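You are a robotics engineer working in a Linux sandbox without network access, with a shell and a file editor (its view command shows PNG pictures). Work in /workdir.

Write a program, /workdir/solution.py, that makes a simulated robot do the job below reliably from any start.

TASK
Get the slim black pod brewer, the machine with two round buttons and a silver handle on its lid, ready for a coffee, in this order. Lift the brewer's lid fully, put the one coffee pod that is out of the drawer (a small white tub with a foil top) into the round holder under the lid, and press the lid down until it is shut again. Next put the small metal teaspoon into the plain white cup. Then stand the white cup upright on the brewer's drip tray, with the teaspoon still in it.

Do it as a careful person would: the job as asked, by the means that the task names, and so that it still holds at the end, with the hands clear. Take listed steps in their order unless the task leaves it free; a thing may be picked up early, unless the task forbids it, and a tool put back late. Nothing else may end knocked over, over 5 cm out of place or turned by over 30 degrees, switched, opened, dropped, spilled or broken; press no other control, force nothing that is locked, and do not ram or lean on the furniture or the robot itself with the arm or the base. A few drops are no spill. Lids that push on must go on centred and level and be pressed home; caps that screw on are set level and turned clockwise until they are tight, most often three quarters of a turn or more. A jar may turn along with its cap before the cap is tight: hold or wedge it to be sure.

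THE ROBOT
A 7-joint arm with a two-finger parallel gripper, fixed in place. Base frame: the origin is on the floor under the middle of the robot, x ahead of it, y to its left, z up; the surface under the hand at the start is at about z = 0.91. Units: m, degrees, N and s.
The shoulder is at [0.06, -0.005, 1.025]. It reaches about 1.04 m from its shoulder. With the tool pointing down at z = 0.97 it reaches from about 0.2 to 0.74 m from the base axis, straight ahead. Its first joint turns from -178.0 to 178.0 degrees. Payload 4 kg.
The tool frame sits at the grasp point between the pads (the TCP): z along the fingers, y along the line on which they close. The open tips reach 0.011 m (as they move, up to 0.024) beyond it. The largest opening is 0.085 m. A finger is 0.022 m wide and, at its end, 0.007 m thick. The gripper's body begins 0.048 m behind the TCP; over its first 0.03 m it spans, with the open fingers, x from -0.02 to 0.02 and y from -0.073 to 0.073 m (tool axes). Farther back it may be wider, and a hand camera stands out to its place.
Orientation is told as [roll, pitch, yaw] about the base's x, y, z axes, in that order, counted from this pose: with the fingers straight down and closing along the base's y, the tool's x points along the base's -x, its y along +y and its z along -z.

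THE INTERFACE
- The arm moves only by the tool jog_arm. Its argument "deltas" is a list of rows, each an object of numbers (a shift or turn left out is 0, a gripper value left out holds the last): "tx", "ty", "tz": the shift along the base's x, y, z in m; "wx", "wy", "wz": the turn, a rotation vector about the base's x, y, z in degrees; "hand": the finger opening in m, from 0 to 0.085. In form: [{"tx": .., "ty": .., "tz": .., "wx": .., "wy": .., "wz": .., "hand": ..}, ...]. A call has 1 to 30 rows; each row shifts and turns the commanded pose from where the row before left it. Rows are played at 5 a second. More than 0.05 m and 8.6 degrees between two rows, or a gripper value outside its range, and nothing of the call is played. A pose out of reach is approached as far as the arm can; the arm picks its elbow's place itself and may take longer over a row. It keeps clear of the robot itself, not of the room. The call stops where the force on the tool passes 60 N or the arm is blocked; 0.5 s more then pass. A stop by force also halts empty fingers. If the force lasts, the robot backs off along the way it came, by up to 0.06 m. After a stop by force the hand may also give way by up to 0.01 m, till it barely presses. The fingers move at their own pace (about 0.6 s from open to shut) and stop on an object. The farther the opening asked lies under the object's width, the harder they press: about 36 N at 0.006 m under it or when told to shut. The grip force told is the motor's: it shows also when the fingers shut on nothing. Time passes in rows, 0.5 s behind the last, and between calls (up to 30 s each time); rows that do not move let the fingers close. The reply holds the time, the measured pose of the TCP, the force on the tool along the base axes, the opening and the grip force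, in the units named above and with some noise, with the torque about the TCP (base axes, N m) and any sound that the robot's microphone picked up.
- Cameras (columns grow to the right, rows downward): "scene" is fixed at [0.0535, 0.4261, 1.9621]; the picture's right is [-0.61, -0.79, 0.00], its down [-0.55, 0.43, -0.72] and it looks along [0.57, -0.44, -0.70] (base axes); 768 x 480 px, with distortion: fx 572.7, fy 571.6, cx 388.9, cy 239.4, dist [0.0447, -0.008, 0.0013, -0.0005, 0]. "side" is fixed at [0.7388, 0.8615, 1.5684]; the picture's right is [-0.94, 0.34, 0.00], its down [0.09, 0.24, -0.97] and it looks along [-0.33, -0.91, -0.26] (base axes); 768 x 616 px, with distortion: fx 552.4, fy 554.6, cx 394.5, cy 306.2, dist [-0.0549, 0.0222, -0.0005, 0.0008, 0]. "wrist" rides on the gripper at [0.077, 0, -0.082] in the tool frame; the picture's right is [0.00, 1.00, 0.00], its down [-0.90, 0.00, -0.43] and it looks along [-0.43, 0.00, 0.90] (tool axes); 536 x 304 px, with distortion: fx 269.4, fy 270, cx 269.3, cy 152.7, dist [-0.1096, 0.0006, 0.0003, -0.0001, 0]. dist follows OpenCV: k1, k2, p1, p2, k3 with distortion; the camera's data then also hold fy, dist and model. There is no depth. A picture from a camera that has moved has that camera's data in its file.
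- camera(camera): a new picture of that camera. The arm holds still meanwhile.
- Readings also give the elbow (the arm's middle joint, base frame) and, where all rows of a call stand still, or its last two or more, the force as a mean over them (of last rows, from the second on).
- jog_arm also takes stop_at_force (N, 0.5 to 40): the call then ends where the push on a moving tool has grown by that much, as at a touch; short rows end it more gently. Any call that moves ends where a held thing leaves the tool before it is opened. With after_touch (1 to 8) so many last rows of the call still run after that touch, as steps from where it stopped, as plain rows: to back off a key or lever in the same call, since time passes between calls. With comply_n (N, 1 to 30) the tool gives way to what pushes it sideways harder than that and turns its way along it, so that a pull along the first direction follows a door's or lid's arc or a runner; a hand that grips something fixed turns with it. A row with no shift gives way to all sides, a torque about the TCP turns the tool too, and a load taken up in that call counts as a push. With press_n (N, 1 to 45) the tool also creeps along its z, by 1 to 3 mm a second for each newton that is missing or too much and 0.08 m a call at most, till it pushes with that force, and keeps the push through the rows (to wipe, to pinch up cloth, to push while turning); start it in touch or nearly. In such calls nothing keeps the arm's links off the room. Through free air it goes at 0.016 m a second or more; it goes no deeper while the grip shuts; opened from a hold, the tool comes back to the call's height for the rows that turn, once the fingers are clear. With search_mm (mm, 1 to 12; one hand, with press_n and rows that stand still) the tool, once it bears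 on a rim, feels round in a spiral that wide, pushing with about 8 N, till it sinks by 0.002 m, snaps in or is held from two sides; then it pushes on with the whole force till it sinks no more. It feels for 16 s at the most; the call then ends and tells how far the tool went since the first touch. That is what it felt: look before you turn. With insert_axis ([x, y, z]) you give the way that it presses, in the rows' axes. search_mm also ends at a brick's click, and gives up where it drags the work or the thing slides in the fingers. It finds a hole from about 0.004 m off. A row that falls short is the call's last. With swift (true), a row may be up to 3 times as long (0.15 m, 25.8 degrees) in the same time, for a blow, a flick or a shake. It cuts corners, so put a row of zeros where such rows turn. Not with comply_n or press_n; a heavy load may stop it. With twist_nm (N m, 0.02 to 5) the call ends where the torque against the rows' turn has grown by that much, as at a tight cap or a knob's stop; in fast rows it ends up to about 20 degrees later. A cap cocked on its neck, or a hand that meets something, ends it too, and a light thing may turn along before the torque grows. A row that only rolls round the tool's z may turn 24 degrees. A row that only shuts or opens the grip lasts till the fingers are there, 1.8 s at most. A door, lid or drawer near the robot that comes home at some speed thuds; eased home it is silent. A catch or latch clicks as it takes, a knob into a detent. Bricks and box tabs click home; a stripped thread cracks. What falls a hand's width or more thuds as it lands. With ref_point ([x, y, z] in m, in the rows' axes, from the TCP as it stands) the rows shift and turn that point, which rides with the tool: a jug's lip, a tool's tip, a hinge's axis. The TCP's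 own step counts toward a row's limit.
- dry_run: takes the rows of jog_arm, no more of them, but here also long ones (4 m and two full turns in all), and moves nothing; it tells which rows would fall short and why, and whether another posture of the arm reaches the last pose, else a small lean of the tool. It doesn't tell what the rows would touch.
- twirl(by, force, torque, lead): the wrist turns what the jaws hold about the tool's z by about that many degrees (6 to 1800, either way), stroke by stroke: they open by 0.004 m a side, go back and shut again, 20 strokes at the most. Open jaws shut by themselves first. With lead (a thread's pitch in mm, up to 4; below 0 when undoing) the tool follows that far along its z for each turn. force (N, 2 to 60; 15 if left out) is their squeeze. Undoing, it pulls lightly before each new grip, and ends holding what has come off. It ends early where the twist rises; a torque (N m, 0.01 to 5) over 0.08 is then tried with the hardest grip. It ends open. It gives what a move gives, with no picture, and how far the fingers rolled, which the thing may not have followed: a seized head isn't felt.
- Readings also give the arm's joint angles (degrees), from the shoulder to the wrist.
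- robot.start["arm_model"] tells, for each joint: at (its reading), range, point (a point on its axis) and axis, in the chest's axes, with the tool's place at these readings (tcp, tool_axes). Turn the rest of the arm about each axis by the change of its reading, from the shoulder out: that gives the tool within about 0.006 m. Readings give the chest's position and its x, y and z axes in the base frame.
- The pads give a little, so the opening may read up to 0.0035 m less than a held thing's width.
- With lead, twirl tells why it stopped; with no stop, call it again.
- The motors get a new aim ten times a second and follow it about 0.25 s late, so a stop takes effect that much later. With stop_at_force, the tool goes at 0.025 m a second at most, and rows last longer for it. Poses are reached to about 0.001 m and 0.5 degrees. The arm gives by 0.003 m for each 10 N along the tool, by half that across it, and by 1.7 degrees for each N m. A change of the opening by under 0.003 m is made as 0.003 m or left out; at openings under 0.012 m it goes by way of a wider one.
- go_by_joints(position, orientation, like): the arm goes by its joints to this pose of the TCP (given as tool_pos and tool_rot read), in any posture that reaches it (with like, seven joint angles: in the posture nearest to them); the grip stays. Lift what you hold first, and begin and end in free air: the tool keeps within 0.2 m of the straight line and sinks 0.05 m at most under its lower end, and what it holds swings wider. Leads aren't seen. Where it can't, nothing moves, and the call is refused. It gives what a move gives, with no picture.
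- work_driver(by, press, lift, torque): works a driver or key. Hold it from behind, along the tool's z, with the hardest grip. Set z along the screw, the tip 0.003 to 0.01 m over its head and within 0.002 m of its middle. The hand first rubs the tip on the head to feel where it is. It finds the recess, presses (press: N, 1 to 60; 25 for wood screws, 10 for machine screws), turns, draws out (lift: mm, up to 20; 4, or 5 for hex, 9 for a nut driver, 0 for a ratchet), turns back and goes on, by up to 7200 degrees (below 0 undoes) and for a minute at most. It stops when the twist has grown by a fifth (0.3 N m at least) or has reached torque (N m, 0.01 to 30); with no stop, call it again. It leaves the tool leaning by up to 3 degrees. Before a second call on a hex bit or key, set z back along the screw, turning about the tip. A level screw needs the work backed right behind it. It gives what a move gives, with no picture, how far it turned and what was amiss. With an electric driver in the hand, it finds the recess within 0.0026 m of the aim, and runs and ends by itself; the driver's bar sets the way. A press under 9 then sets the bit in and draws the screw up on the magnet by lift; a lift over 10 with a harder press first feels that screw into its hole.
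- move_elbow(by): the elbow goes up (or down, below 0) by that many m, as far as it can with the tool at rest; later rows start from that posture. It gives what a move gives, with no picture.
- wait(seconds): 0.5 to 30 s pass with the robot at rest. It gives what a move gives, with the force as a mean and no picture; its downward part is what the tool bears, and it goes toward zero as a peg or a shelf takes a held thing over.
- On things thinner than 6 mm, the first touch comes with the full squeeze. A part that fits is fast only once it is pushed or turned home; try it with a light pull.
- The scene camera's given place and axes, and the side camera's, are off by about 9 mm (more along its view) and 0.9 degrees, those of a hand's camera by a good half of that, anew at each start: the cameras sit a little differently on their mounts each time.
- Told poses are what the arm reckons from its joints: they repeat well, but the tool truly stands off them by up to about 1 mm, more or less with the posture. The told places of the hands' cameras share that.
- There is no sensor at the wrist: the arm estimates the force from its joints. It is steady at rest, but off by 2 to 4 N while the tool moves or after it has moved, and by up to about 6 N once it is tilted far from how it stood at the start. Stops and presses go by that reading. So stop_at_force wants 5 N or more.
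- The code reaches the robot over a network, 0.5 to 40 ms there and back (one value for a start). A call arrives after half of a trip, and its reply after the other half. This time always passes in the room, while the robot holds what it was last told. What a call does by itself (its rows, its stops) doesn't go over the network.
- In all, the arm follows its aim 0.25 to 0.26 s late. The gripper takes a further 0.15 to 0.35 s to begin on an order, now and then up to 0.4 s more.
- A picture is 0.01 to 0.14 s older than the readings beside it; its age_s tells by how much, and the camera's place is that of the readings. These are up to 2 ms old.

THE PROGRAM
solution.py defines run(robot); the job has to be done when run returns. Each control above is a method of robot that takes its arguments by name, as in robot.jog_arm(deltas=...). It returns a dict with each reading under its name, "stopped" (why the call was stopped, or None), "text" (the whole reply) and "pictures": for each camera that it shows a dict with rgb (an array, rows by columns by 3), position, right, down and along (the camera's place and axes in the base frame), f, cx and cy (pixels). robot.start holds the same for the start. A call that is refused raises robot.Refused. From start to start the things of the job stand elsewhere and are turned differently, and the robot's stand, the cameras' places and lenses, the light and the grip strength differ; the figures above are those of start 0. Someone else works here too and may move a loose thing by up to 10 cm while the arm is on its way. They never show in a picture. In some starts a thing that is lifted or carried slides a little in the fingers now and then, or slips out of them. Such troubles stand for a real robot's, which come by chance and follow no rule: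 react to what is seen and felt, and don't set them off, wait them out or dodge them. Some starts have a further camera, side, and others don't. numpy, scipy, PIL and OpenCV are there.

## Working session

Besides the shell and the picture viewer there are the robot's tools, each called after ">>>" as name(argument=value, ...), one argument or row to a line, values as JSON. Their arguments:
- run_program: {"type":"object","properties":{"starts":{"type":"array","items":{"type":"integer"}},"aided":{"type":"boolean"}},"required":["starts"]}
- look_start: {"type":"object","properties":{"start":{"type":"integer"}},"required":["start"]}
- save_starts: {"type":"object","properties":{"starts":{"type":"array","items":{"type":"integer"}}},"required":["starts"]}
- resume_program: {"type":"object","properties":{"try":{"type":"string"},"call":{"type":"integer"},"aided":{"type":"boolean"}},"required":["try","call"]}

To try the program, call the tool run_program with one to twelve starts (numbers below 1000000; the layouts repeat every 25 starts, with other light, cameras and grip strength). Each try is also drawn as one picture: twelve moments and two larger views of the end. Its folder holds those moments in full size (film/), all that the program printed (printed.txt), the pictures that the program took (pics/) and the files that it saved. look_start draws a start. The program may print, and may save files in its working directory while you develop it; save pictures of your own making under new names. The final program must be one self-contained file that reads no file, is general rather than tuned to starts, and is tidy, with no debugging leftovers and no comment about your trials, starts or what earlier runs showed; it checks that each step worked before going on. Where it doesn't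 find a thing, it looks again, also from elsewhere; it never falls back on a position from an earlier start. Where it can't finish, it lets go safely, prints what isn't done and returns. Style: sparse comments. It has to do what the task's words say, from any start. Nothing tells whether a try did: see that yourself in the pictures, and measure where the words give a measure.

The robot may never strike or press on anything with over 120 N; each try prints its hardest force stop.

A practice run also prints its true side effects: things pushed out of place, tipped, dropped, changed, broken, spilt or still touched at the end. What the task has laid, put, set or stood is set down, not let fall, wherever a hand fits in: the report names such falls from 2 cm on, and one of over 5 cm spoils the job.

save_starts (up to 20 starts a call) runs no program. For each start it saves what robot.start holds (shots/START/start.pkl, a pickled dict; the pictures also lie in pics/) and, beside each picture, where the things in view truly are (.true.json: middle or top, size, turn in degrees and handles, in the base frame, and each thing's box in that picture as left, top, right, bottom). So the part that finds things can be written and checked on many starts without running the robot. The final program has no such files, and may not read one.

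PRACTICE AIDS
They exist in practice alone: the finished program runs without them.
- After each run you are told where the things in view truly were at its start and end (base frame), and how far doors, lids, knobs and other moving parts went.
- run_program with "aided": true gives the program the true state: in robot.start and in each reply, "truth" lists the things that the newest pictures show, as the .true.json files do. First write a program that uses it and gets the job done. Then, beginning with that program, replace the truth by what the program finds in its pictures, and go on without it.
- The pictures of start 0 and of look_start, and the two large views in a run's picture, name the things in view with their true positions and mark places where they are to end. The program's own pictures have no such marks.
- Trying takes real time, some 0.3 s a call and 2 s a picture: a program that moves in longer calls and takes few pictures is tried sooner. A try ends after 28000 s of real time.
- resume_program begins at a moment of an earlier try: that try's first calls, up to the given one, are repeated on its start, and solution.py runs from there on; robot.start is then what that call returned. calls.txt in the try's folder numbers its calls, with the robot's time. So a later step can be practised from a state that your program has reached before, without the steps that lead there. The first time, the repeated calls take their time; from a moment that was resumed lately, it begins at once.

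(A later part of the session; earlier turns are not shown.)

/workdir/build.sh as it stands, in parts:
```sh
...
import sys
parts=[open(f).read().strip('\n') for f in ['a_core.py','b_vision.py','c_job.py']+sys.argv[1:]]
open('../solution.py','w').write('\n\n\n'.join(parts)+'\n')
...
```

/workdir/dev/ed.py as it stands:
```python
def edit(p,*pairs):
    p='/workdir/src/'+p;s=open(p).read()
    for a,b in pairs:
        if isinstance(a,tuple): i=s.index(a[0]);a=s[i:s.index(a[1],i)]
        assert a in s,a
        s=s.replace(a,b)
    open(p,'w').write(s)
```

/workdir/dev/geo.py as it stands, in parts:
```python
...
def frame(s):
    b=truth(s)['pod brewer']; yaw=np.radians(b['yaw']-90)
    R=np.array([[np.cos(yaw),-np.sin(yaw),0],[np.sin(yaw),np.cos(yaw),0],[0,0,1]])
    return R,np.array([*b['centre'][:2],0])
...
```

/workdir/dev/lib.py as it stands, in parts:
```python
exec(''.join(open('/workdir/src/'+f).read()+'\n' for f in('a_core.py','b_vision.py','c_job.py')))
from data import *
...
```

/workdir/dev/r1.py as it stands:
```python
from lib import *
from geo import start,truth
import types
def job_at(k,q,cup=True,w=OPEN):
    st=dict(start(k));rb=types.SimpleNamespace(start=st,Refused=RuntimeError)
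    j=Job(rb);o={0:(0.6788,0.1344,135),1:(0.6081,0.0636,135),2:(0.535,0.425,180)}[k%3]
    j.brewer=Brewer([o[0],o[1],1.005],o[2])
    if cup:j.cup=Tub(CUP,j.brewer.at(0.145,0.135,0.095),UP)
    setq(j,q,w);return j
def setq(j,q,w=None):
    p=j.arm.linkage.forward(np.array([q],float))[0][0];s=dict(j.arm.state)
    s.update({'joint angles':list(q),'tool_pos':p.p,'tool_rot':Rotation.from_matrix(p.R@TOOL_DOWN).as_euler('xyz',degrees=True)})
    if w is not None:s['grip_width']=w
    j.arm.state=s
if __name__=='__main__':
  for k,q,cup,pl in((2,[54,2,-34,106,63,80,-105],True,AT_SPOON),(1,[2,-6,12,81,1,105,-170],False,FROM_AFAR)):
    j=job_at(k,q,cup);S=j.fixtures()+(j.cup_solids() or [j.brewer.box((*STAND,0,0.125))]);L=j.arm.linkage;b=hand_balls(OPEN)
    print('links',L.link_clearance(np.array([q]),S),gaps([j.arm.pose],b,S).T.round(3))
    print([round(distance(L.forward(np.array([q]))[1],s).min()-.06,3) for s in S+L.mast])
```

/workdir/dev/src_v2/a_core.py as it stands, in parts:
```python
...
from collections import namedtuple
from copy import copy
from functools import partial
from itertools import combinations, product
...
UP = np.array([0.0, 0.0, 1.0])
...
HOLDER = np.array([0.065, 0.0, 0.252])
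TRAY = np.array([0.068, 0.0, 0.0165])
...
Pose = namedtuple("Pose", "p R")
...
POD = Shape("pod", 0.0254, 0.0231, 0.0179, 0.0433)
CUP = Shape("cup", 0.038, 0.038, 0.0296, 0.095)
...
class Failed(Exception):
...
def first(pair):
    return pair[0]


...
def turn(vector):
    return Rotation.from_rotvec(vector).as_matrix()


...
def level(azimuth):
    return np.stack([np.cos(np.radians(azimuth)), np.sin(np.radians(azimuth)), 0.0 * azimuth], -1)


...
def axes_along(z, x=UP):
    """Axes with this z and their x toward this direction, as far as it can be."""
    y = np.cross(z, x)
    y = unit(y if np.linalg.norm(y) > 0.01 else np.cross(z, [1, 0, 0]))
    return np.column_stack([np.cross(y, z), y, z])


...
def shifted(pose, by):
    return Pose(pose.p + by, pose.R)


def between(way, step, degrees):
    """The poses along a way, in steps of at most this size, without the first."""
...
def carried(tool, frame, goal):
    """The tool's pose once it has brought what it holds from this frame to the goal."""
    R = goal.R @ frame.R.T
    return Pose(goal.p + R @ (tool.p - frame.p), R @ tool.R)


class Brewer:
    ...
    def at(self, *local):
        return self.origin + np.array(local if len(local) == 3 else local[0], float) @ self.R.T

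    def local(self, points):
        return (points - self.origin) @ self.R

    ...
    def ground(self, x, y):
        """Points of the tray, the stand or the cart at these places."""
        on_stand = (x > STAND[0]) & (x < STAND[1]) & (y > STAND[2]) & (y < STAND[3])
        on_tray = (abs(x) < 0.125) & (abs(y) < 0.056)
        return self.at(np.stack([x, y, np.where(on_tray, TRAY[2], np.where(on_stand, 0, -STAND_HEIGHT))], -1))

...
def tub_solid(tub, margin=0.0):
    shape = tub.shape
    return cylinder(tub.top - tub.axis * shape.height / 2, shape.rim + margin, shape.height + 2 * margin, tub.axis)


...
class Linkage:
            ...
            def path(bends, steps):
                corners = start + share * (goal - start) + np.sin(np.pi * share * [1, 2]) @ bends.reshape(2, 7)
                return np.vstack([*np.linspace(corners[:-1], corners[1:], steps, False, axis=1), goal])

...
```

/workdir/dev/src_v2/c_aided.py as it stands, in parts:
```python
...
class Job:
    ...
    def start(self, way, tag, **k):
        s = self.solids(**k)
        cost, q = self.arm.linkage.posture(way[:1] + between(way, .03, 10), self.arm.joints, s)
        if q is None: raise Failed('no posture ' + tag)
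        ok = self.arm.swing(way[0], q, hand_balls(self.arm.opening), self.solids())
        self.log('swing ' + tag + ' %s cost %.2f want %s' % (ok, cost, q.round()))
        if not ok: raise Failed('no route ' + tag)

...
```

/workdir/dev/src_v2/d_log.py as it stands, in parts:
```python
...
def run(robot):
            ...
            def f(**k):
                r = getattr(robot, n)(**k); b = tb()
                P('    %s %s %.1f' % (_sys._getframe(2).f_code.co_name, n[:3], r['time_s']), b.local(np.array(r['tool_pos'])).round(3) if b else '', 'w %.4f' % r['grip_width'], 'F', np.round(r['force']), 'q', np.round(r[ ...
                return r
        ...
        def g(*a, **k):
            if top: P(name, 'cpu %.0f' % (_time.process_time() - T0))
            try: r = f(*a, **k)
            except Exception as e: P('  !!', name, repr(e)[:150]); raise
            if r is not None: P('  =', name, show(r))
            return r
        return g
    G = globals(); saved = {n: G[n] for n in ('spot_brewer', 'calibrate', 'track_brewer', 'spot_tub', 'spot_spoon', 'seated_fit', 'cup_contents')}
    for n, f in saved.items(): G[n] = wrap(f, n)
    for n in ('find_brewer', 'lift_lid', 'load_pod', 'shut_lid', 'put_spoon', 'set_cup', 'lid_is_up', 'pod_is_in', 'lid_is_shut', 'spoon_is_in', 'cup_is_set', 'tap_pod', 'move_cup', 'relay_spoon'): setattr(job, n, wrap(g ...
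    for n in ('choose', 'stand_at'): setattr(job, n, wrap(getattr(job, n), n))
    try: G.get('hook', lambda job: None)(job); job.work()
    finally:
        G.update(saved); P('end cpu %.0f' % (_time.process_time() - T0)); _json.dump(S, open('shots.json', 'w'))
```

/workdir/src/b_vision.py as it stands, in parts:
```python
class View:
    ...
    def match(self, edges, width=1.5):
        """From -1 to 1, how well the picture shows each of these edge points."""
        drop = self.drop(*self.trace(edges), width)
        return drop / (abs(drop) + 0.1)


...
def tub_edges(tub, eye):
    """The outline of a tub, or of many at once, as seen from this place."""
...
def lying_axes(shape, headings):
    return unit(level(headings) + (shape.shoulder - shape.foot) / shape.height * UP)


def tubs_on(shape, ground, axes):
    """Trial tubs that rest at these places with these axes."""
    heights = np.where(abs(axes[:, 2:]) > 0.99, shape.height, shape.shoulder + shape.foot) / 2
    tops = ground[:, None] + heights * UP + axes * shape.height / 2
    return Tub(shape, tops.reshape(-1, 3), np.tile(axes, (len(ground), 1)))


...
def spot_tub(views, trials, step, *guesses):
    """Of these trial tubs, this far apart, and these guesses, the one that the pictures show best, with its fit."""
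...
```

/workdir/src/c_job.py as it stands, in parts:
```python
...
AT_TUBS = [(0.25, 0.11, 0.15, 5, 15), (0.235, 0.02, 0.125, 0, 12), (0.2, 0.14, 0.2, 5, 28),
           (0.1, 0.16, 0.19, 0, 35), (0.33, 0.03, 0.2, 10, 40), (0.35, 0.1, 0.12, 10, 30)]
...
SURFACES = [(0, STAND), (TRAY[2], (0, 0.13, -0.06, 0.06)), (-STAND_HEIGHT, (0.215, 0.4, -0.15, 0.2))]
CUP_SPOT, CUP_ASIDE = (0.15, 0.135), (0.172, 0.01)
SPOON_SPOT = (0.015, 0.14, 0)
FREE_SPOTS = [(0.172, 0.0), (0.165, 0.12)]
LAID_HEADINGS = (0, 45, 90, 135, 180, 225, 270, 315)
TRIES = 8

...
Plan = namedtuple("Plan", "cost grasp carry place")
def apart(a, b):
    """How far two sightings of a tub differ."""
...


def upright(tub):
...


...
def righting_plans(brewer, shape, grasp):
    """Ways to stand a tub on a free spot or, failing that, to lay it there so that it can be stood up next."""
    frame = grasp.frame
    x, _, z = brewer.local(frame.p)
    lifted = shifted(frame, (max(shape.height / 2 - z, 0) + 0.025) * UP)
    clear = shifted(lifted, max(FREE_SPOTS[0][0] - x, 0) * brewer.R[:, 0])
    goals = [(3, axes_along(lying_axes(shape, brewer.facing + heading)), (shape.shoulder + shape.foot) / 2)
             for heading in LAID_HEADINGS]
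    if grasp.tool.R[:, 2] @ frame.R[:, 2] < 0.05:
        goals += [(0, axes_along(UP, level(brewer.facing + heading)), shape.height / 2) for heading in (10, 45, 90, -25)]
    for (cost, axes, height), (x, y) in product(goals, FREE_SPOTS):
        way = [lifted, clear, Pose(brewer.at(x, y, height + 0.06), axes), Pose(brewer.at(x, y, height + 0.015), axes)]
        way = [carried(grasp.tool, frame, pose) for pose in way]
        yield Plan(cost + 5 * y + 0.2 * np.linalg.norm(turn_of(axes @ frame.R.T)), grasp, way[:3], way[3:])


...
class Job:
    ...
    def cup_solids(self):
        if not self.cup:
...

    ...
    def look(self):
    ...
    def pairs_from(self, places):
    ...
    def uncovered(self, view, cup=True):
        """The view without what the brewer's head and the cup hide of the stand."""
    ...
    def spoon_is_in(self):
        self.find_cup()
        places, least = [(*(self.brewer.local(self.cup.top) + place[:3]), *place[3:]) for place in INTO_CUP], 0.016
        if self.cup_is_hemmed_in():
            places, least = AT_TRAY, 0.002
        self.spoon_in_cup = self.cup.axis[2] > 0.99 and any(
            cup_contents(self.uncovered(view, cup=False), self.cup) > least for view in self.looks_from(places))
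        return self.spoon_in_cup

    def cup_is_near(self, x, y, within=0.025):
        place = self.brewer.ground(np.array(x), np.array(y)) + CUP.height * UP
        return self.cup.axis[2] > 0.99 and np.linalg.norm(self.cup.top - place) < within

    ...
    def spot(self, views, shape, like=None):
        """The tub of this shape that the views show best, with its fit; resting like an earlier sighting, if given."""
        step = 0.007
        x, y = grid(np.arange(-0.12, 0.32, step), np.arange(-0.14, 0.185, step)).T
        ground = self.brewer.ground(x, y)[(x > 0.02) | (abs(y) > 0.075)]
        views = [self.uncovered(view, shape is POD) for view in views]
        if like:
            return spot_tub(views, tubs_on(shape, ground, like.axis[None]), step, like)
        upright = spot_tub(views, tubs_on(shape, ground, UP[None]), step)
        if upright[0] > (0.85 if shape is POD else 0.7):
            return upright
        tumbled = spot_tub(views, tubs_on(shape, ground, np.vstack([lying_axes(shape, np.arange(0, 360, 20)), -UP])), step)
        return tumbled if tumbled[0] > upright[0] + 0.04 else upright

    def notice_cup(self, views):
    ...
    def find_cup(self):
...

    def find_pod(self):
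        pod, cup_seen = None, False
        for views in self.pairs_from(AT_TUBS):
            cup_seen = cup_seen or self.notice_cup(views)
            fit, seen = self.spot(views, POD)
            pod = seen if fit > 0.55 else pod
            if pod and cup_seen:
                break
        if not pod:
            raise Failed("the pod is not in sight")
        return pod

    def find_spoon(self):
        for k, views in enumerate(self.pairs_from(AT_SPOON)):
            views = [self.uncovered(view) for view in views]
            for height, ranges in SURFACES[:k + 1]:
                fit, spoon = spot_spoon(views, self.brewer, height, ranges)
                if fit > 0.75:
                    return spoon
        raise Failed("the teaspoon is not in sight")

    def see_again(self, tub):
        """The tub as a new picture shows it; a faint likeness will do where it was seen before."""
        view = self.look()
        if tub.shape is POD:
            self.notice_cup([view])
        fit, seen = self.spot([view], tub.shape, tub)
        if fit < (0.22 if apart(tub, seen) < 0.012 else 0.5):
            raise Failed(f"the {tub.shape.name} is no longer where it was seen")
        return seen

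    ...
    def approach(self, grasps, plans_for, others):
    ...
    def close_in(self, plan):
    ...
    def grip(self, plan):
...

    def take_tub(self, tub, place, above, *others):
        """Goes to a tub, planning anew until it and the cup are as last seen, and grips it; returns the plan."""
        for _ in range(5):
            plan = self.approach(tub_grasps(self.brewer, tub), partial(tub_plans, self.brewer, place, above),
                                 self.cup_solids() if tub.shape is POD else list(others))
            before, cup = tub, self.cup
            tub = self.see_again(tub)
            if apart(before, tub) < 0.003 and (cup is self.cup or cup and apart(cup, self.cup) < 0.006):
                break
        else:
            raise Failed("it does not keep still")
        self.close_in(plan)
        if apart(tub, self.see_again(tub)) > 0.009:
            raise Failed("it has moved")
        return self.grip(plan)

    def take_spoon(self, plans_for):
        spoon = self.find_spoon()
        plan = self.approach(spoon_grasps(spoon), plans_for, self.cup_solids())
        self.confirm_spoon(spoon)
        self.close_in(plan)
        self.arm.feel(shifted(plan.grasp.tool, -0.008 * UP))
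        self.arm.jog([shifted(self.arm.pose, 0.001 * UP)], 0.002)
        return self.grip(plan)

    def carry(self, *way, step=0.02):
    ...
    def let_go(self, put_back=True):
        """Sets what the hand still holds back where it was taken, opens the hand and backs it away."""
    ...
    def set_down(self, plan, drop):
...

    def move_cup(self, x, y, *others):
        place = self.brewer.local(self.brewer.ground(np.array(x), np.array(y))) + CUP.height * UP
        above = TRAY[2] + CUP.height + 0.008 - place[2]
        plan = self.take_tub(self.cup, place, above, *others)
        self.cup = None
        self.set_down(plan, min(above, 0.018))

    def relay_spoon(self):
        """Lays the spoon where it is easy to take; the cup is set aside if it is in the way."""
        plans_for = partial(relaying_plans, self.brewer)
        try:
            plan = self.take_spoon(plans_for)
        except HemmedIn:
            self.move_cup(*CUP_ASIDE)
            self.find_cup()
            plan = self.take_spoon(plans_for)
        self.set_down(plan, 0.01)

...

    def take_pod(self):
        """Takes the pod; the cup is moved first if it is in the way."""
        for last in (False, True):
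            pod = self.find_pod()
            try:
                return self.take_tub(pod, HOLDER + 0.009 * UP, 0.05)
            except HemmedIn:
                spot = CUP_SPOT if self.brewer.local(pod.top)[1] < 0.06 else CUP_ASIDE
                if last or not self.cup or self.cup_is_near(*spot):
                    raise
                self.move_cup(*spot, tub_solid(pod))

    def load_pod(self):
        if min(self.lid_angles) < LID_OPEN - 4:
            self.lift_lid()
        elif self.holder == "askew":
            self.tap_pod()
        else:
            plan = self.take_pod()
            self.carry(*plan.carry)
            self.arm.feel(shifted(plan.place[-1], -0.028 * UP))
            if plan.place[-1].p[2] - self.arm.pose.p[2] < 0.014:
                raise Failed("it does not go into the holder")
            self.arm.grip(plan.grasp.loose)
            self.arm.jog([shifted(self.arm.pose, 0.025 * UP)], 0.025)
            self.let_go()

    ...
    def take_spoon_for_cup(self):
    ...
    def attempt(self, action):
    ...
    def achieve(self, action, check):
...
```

```bash
cd /workdir; cat > /tmp/e1.py <<'P'
import sys; sys.path.insert(0,'/workdir/dev')
from ed import edit
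edit('c_job.py',
("LAID_HEADINGS = (0, 45, 90, 135, 180, 225, 270, 315)\n",""),
("FREE_SPOTS = [(0.172, 0.0), (0.165, 0.12)]","FREE_SPOTS = [(0.177, 0.0), (0.165, 0.12)]"),
("""    goals = [(3, axes_along(lying_axes(shape, brewer.facing + heading)), (shape.shoulder + shape.foot) / 2)
             for heading in LAID_HEADINGS]
""","""    goals = [(2 + 0.01 * abs(heading), axes_along(lying_axes(shape, brewer.facing + heading)),
              (shape.shoulder + shape.foot) / 2) for heading in (0, -35, 35, 135, -135)]
"""))
P
python /tmp/e1.py; cd dev; P='[(.177,0),(.11,0),(.06,0.01),(.16,-.04),(.195,.07),(.16,.07),(.08,.09),(.27,-.05),(.28,.08),(.15,-.1)]'; (python p6.py 1 pod "$P" > /tmp/a.txt &  python p6.py 2 pod "$P" > /tmp/b.txt; wait); cat /tmp/a.txt /tmp/b.txt
```

```text
layout 1
                           0              45              90             135             180             225             270             315            down
0.177  0.000    0/50   UP 10|  45/65   UP  8|  65/65   UP  2| 135/90   UP  7|   0/50 -135 10|-135/90   UP  7| -65/80   UP  2| -45/80   UP  7|   0/35 -135 11|
0.110  0.000    0/35   UP  9|  20/50   UP 10|   0/50e   0  7| -20/50 -135 10|   0/50 -135 10|  45/50 -135  6|   0/50e -35  8| -20/35   UP  9|   0/35 -135 11|
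0.060  0.010    0/35   UP  9| -20/35e   0  2|   0/35e  -0  2| -20/35 -135  8|   0/35 -135  9| -20/35e -35  4|   0/35e -35  4| -20/35   UP  8|   0/35 -135  8|
0.160 -0.040    0/50   UP 10|  20/50   UP  5|   0/80e   0 11| -20/65  135 11|   0/50 -135 10|  20/90   UP  2|   0/65e   0 10| -20/65   UP 11|   0/35 -135 11|
0.195  0.070    0/50   UP  8|  20/20   UP  1|  90/90   UP  9| 135/90   UP 12| 155/90   UP 12| -45/80e -35 12| -90/80   UP 12| -45/65   UP 11| -25/50 -135 11|
0.160  0.070   90/90e  -0  1|      ---      | -90/90   UP  1|      ---      | -90/90e  -0  1|      ---      | -90/90   UP  1|      ---      |      ---      |
0.080  0.090       ---      |      ---      |      ---      |      ---      |      ---      |      ---      |      ---      |      ---      |      ---      |
0.270 -0.050    0/50   UP 10|  20/35   UP  9|   0/80e   0 11| 135/90   UP 13| 180/90   UP  9| -45/80e   0 11| -65/80   UP  4| -45/90   UP 13|   0/50 -135 11|
0.280  0.080    0/65   UP 11|  20/65   UP  6|   0/80e   0 11| -20/90   UP  3| 180/90   UP 13|-160/90   UP  3|   0/80e   0 11| -20/65   UP  6|   0/50 -135 11|
0.150 -0.100       ---      |      ---      |      ---      |      ---      |      ---      |      ---      |      ---      |      ---      |      ---      |
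161.7679464817047
layout 2
                           0              45              90             135             180             225             270             315            down
0.177  0.000   -0/65   UP 11|  45/65   UP  8|  65/65   UP  2| 135/90   UP  7|  -0/50 -135 10|-135/90   UP  7| -65/80   UP  2| -45/80   UP  7|  -0/35 -135 11|
0.110  0.000   -0/35   UP  9|  20/50   UP 10|  -0/50e  -0  7| -20/50  135 10|  -0/50 -135 10|  20/50 -135 10|  -0/35e  -0  2| -20/35   UP  9|  -0/35 -135 11|
0.060  0.010   -0/35   UP  9| -20/35e  -0  2|  -0/35e   0  2| -20/35 -135  8|  -0/35 -135  9| -20/35e   0  2|  -0/35e  -0  2| -20/35   UP  8|  -0/35 -135  8|
0.160 -0.040   -0/50   UP 10|  20/50   UP  5|  -0/80e   0 11| -20/65  135 11|  -0/50 -135 10|-160/90   UP  2|  -0/65e   0 10| -20/65   UP 11|  -0/35 -135 11|
0.195  0.070   -0/50   UP  8|  20/20   UP  1|  90/90   UP  9| 135/90   UP 12| 155/90   UP 12| -45/65e  35 10| -90/80   UP 12| -45/80   UP 12| -25/35 -135 11|
0.160  0.070   90/90e  -0  1|      ---      |  90/90   UP  1|      ---      | -90/90e   0  1|      ---      | -90/90   UP  1|      ---      |      ---      |
0.080  0.090       ---      |      ---      |      ---      |      ---      |      ---      |      ---      |      ---      |      ---      |      ---      |
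0.270 -0.050   -0/50   UP 10|  20/35   UP  9|  -0/80e   0 11| 135/90   UP 13| 180/90   UP  9| -45/80e   0 11| -65/80   UP  4| -45/90   UP 13| -25/65 -135 12|
0.280  0.080   -0/50   UP 10|  20/65   UP  6| 180/90e  -0 11| 160/90   UP  3| 180/90   UP 13|-160/90   UP  3|  -0/90e   0 11| -20/65   UP  6|  -0/50 -135 11|
0.150 -0.100       ---      |      ---      |      ---      |      ---      |      ---      |      ---      |      ---      |      ---      |      ---      |
170.89433670043945
```

```bash
cd /workdir; cat > /tmp/e1.py <<'P'
import sys; sys.path.insert(0,'/workdir/dev')
from ed import edit
edit('c_job.py',
("CUP_SPOT, CUP_ASIDE = (0.15, 0.135), (0.172, 0.01)","CUP_SPOT, CUP_ASIDE, CUP_BACK = (0.15, 0.135), (0.172, 0.01), (0.07, 0.14)"),
("self.spoon_in_cup = self.cup.axis[2] > 0.99 and any(","self.spoon_in_cup = upright(self.cup) and any("),
("return self.cup.axis[2] > 0.99 and np.linalg","return upright(self.cup) and np.linalg"),
("""        upright = spot_tub(views, tubs_on(shape, ground, UP[None]), step)
        if upright[0] > (0.85 if shape is POD else 0.7):
            return upright
        tumbled = spot_tub(views, tubs_on(shape, ground, np.vstack([lying_axes(shape, np.arange(0, 360, 20)), -UP])), step)
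        return tumbled if tumbled[0] > upright[0] + 0.04 else upright
""","""        standing = spot_tub(views, tubs_on(shape, ground, UP[None]), step)
        if standing[0] > (0.85 if shape is POD else 0.7):
            return standing
        axes = np.vstack([lying_axes(shape, np.arange(0, 360, 20)), -UP])
        tumbled = spot_tub(views, tubs_on(shape, ground, axes), step)
        return tumbled if tumbled[0] > standing[0] + 0.04 else standing
"""),
(("    def find_pod(self):","    def find_spoon(self):"),
'''    def find_pod(self):
        best, cup_seen = (0.42, None), False
        for views in self.pairs_from(AT_TUBS):
            cup_seen = cup_seen or self.notice_cup(views)
            best = max(best, self.spot(views, POD), key=first)
            if best[0] > 0.55 and cup_seen:
                break
        if not best[1]:
            raise Failed("the pod is not in sight")
        return best[1]

'''),
(("    def see_again(self, tub):","        fit, seen = self.spot([view], tub.shape, tub)"),
'''    def see_again(self, tub):
        """The tub as a new picture shows it, unless its place is hidden; a faint likeness will do in that place."""
        view = self.look()
        if tub.shape is POD:
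            self.notice_cup([view])
        if np.isnan(self.uncovered(view, tub.shape is POD).match(tub_edges(tub, view.place))).mean() > 0.65:
            return tub
'''),
(("    def take_tub(self, tub,","    def take_spoon(self"),
'''    def take_tub(self, tub, grasps_for, plans_for, *others):
        """Goes to a tub, planning anew until it and the cup are as last seen, and grips it; returns the plan."""
        for _ in range(5):
            plan = self.approach(grasps_for(self.brewer, tub), plans_for,
                                 self.cup_solids() if tub.shape is POD else list(others))
            before, cup = tub, self.cup
            tub = self.see_again(tub)
            if (apart(before, tub) < (0.003 if upright(tub) else 0.005)
                    and (cup is self.cup or cup and apart(cup, self.cup) < 0.006)):
                break
        else:
            raise Failed("it does not keep still")
        self.close_in(plan)
        if upright(tub) and apart(tub, self.see_again(tub)) > 0.009:
            raise Failed("it has moved")
        if tub.shape is CUP:
            self.cup = None
        return self.grip(plan)

'''),
(("    def move_cup(self, x, y, *others):","    def relay_spoon(self):"),
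'''    def stand_up(self, tub):
        self.set_down(self.take_tub(tub, stray_grasps, partial(righting_plans, self.brewer, tub.shape)), 0.015)

    def move_cup(self, x, y, *others):
        if not upright(self.cup):
            self.stand_up(self.cup)
            raise Failed("the cup had fallen over")
        place = self.brewer.local(self.brewer.ground(np.array(x), np.array(y))) + CUP.height * UP
        above = TRAY[2] + CUP.height + 0.008 - place[2]
        plan = self.take_tub(self.cup, tub_grasps, partial(tub_plans, self.brewer, place, above), *others)
        self.set_down(plan, min(above, 0.018))

'''),
(("    def take_pod(self):","    def load_pod(self):"),
'''    def take_pod(self):
        """Takes the pod; if it has fallen over or is hard to get at, it or the cup is moved first."""
        for _ in range(4):
            pod = self.find_pod()
            with suppress(HemmedIn):
                if upright(pod):
                    return self.take_tub(pod, tub_grasps, partial(tub_plans, self.brewer, HOLDER + 0.009 * UP, 0.05))
            try:
                self.stand_up(pod)
            except HemmedIn:
                place = self.brewer.local(pod.top)[:2]
                spot = max(CUP_SPOT, CUP_ASIDE, CUP_BACK, key=lambda spot: np.linalg.norm(place - spot))
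                if not self.cup or self.cup_is_near(*spot):
                    raise
                self.move_cup(*spot, tub_solid(pod))
        raise Failed("the pod does not come to stand")

'''))
edit('a_core.py',("from copy import copy\n","from contextlib import suppress\nfrom copy import copy\n"))
edit('d_log.py',("'move_cup', 'relay_spoon')","'move_cup', 'relay_spoon', 'stand_up')"))
P
python /tmp/e1.py; cat > src/e_hook.py <<'P'
import os as _os, re as _re
def hook(job):
    m = _re.search(r'start(\d+)', _os.getcwd())
    k = int(m[1]) // 25 % 100 if m else 0
    job.achieve(job.find_brewer, None); B = job.brewer
    def spoon_to(x, y, a, aside=False, z=0):
        job.find_cup()
        if aside: job.move_cup(*CUP_ASIDE); job.find_cup()
        def plans(g):
            along = level(B.facing + a); laid = carried(g.tool, g.frame, Pose(B.at(x, y, z) + along * .0675, axes_along(UP, along)))
            if z < 0: yield Plan(0, g, [shifted(g.tool, .13 * UP), shifted(laid, .215 * UP), shifted(laid, .022 * UP)], [shifted(laid, .01 * UP)])
            else: yield Plan(0, g, [shifted(g.tool, .022 * UP), shifted(laid, .022 * UP)], [shifted(laid, .01 * UP)])
        job.set_down(job.take_spoon(plans), .01)
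        if aside: job.find_cup(); job.move_cup(.145, .135)
    def spoon_drop(n, f=1.):
        p = job.take_spoon_for_cup(); w = [p.grasp.tool] + p.carry
        job.carry(*w[1:n], between(w[n - 1:n + 1], .002, 1)[int(f * (len(between(w[n - 1:n + 1], .002, 1)) - 1))]); job.arm.grip(.012); job.let_go()
    def pod_to(x, y):
        pl = B.local(B.ground(np.array(x), np.array(y))) + POD.height * UP
        job.set_down(job.take_tub(job.find_pod(), tub_grasps, partial(tub_plans, B, pl, .008 + max(0, .0165 + POD.height - pl[2]))), .018)
    def lay(shape, x, y, h):
        ax = lying_axes(shape, B.facing + h); t = tubs_on(shape, B.ground(np.array([x]), np.array([y])), ax[None]); c = t.top[0] - ax * shape.height / 2
        def plans(g):
            if abs(g.tool.R[:, 1] @ g.frame.R[:, 2]) > .5: return
            up = shifted(g.frame, .012 * UP); out = shifted(up, max(.18 - B.local(up.p)[0], 0) * B.R[:, 0])
            for s in (1, -1):
                A = axes_along(ax, s * UP); high = Pose(B.at(max(x, .18), y, .08), A)
                w = [carried(g.tool, g.frame, q) for q in (up, out, high, Pose(c + .03 * UP, A), Pose(c + .012 * UP, A))]
                yield Plan(0, g, w[:4], w[4:])
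        if shape is CUP: job.find_cup()
        job.set_down(job.take_tub(job.find_pod() if shape is POD else job.cup, stray_grasps, plans), .012)
    def pod_drop(x, y, z, roll=0, pitch=0):
        p = job.take_pod(); g = p.grasp
        R = B.R @ turn([np.radians(roll), 0, 0]) @ turn([0, np.radians(pitch), 0])
        job.carry(*p.carry[:2], carried(g.tool, g.frame, Pose(B.at(.17, y, .13), R)), carried(g.tool, g.frame, Pose(B.at(x, y, z), R))); job.let_go(False)
    def cup_to(x, y): job.find_cup(); job.move_cup(x, y)
    def cup_drop(x, y, z=.024):
        job.achieve(job.put_spoon, job.spoon_is_in)
        p = job.take_tub(job.cup, tub_grasps, partial(tub_plans, B, TRAY + CUP.height * UP, .008)); g = p.grasp; job.cup = None
        job.carry(*p.carry[:3], carried(g.tool, g.frame, Pose(B.at(x, y, z + CUP.height), g.frame.R))); job.let_go(False)
    SP, PD = [(job.put_spoon, job.spoon_is_in), (job.set_cup, job.cup_is_set)], [(job.lift_lid, job.lid_is_up), (job.load_pod, job.pod_is_in)]
    def pod_away(): job.achieve(*PD[0]); job.achieve(*PD[1]); job.achieve(job.shut_lid, job.lid_is_shut)
    def up(): job.achieve(*PD[0])
    P = lambda f, *a: (lambda: (up(), f(*a)), PD[1:])
    C = {40: (lambda: spoon_to(-.08, .135, 72), SP[:1]), 41: (lambda: spoon_to(-.05, .15, 90), SP[:1]), 42: (lambda: spoon_to(.082, .135, 90, True), SP[:1]),
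         43: (lambda: spoon_drop(2, .2), SP[:1]), 44: (lambda: spoon_drop(2, .6), SP[:1]), 45: (lambda: spoon_drop(3), SP[:1]), 46: (lambda: spoon_drop(4, .5), SP[:1]),
         47: (lambda: spoon_to(-.06, .146, 86), SP[:1]), 48: (lambda: spoon_to(.3, .08, 90, False, -.085), SP[:1]),
         50: P(pod_to, .03, -.028), 51: P(pod_to, .03, .022), 53: P(pod_drop, .17, 0, .14), 54: P(pod_drop, .16, 0, .22), 55: P(pod_drop, .1, 0, .1, 70), 56: P(pod_drop, .13, 0, .066),
         57: P(pod_drop, .168, 0, .27), 58: P(pod_drop, .168, 0, .18, 0, -10), 59: P(pod_drop, .14, 0, .3),
         60: (lambda: cup_to(.088, .113), PD + [(job.shut_lid, job.lid_is_shut)] + SP), 61: (lambda: cup_to(.175, .06), PD + [(job.shut_lid, job.lid_is_shut)] + SP),
         62: (lambda: cup_to(.06, .145), SP[:1]), 63: (lambda: (pod_away(), cup_drop(.135, 0)), SP[1:]), 64: (lambda: (pod_away(), cup_drop(.17, .0)), SP[1:]),
         65: (lambda: (pod_away(), cup_drop(.11, .0)), SP[1:]),
         70: P(lay, POD, .175, .0, 180), 71: P(lay, POD, .175, .04, 135), 72: P(lay, POD, .175, -.02, 0), 73: P(pod_drop, .11, 0, .07, 80), 74: P(pod_drop, .17, .05, .09, -80),
         75: P(lay, POD, .28, .03, 180), 76: (lambda: (pod_away(), lay(CUP, .165, .02, 180)), SP)}
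    if k in C:
        job.attempt(C[k][0]); print('--- set up', k); job.cup = None if not 63 <= k <= 65 else job.cup
        job.work = lambda: print([job.achieve(*s) for s in C[k][1]])
P
./build.sh d_log.py e_hook.py
```

```text
(no output)
```

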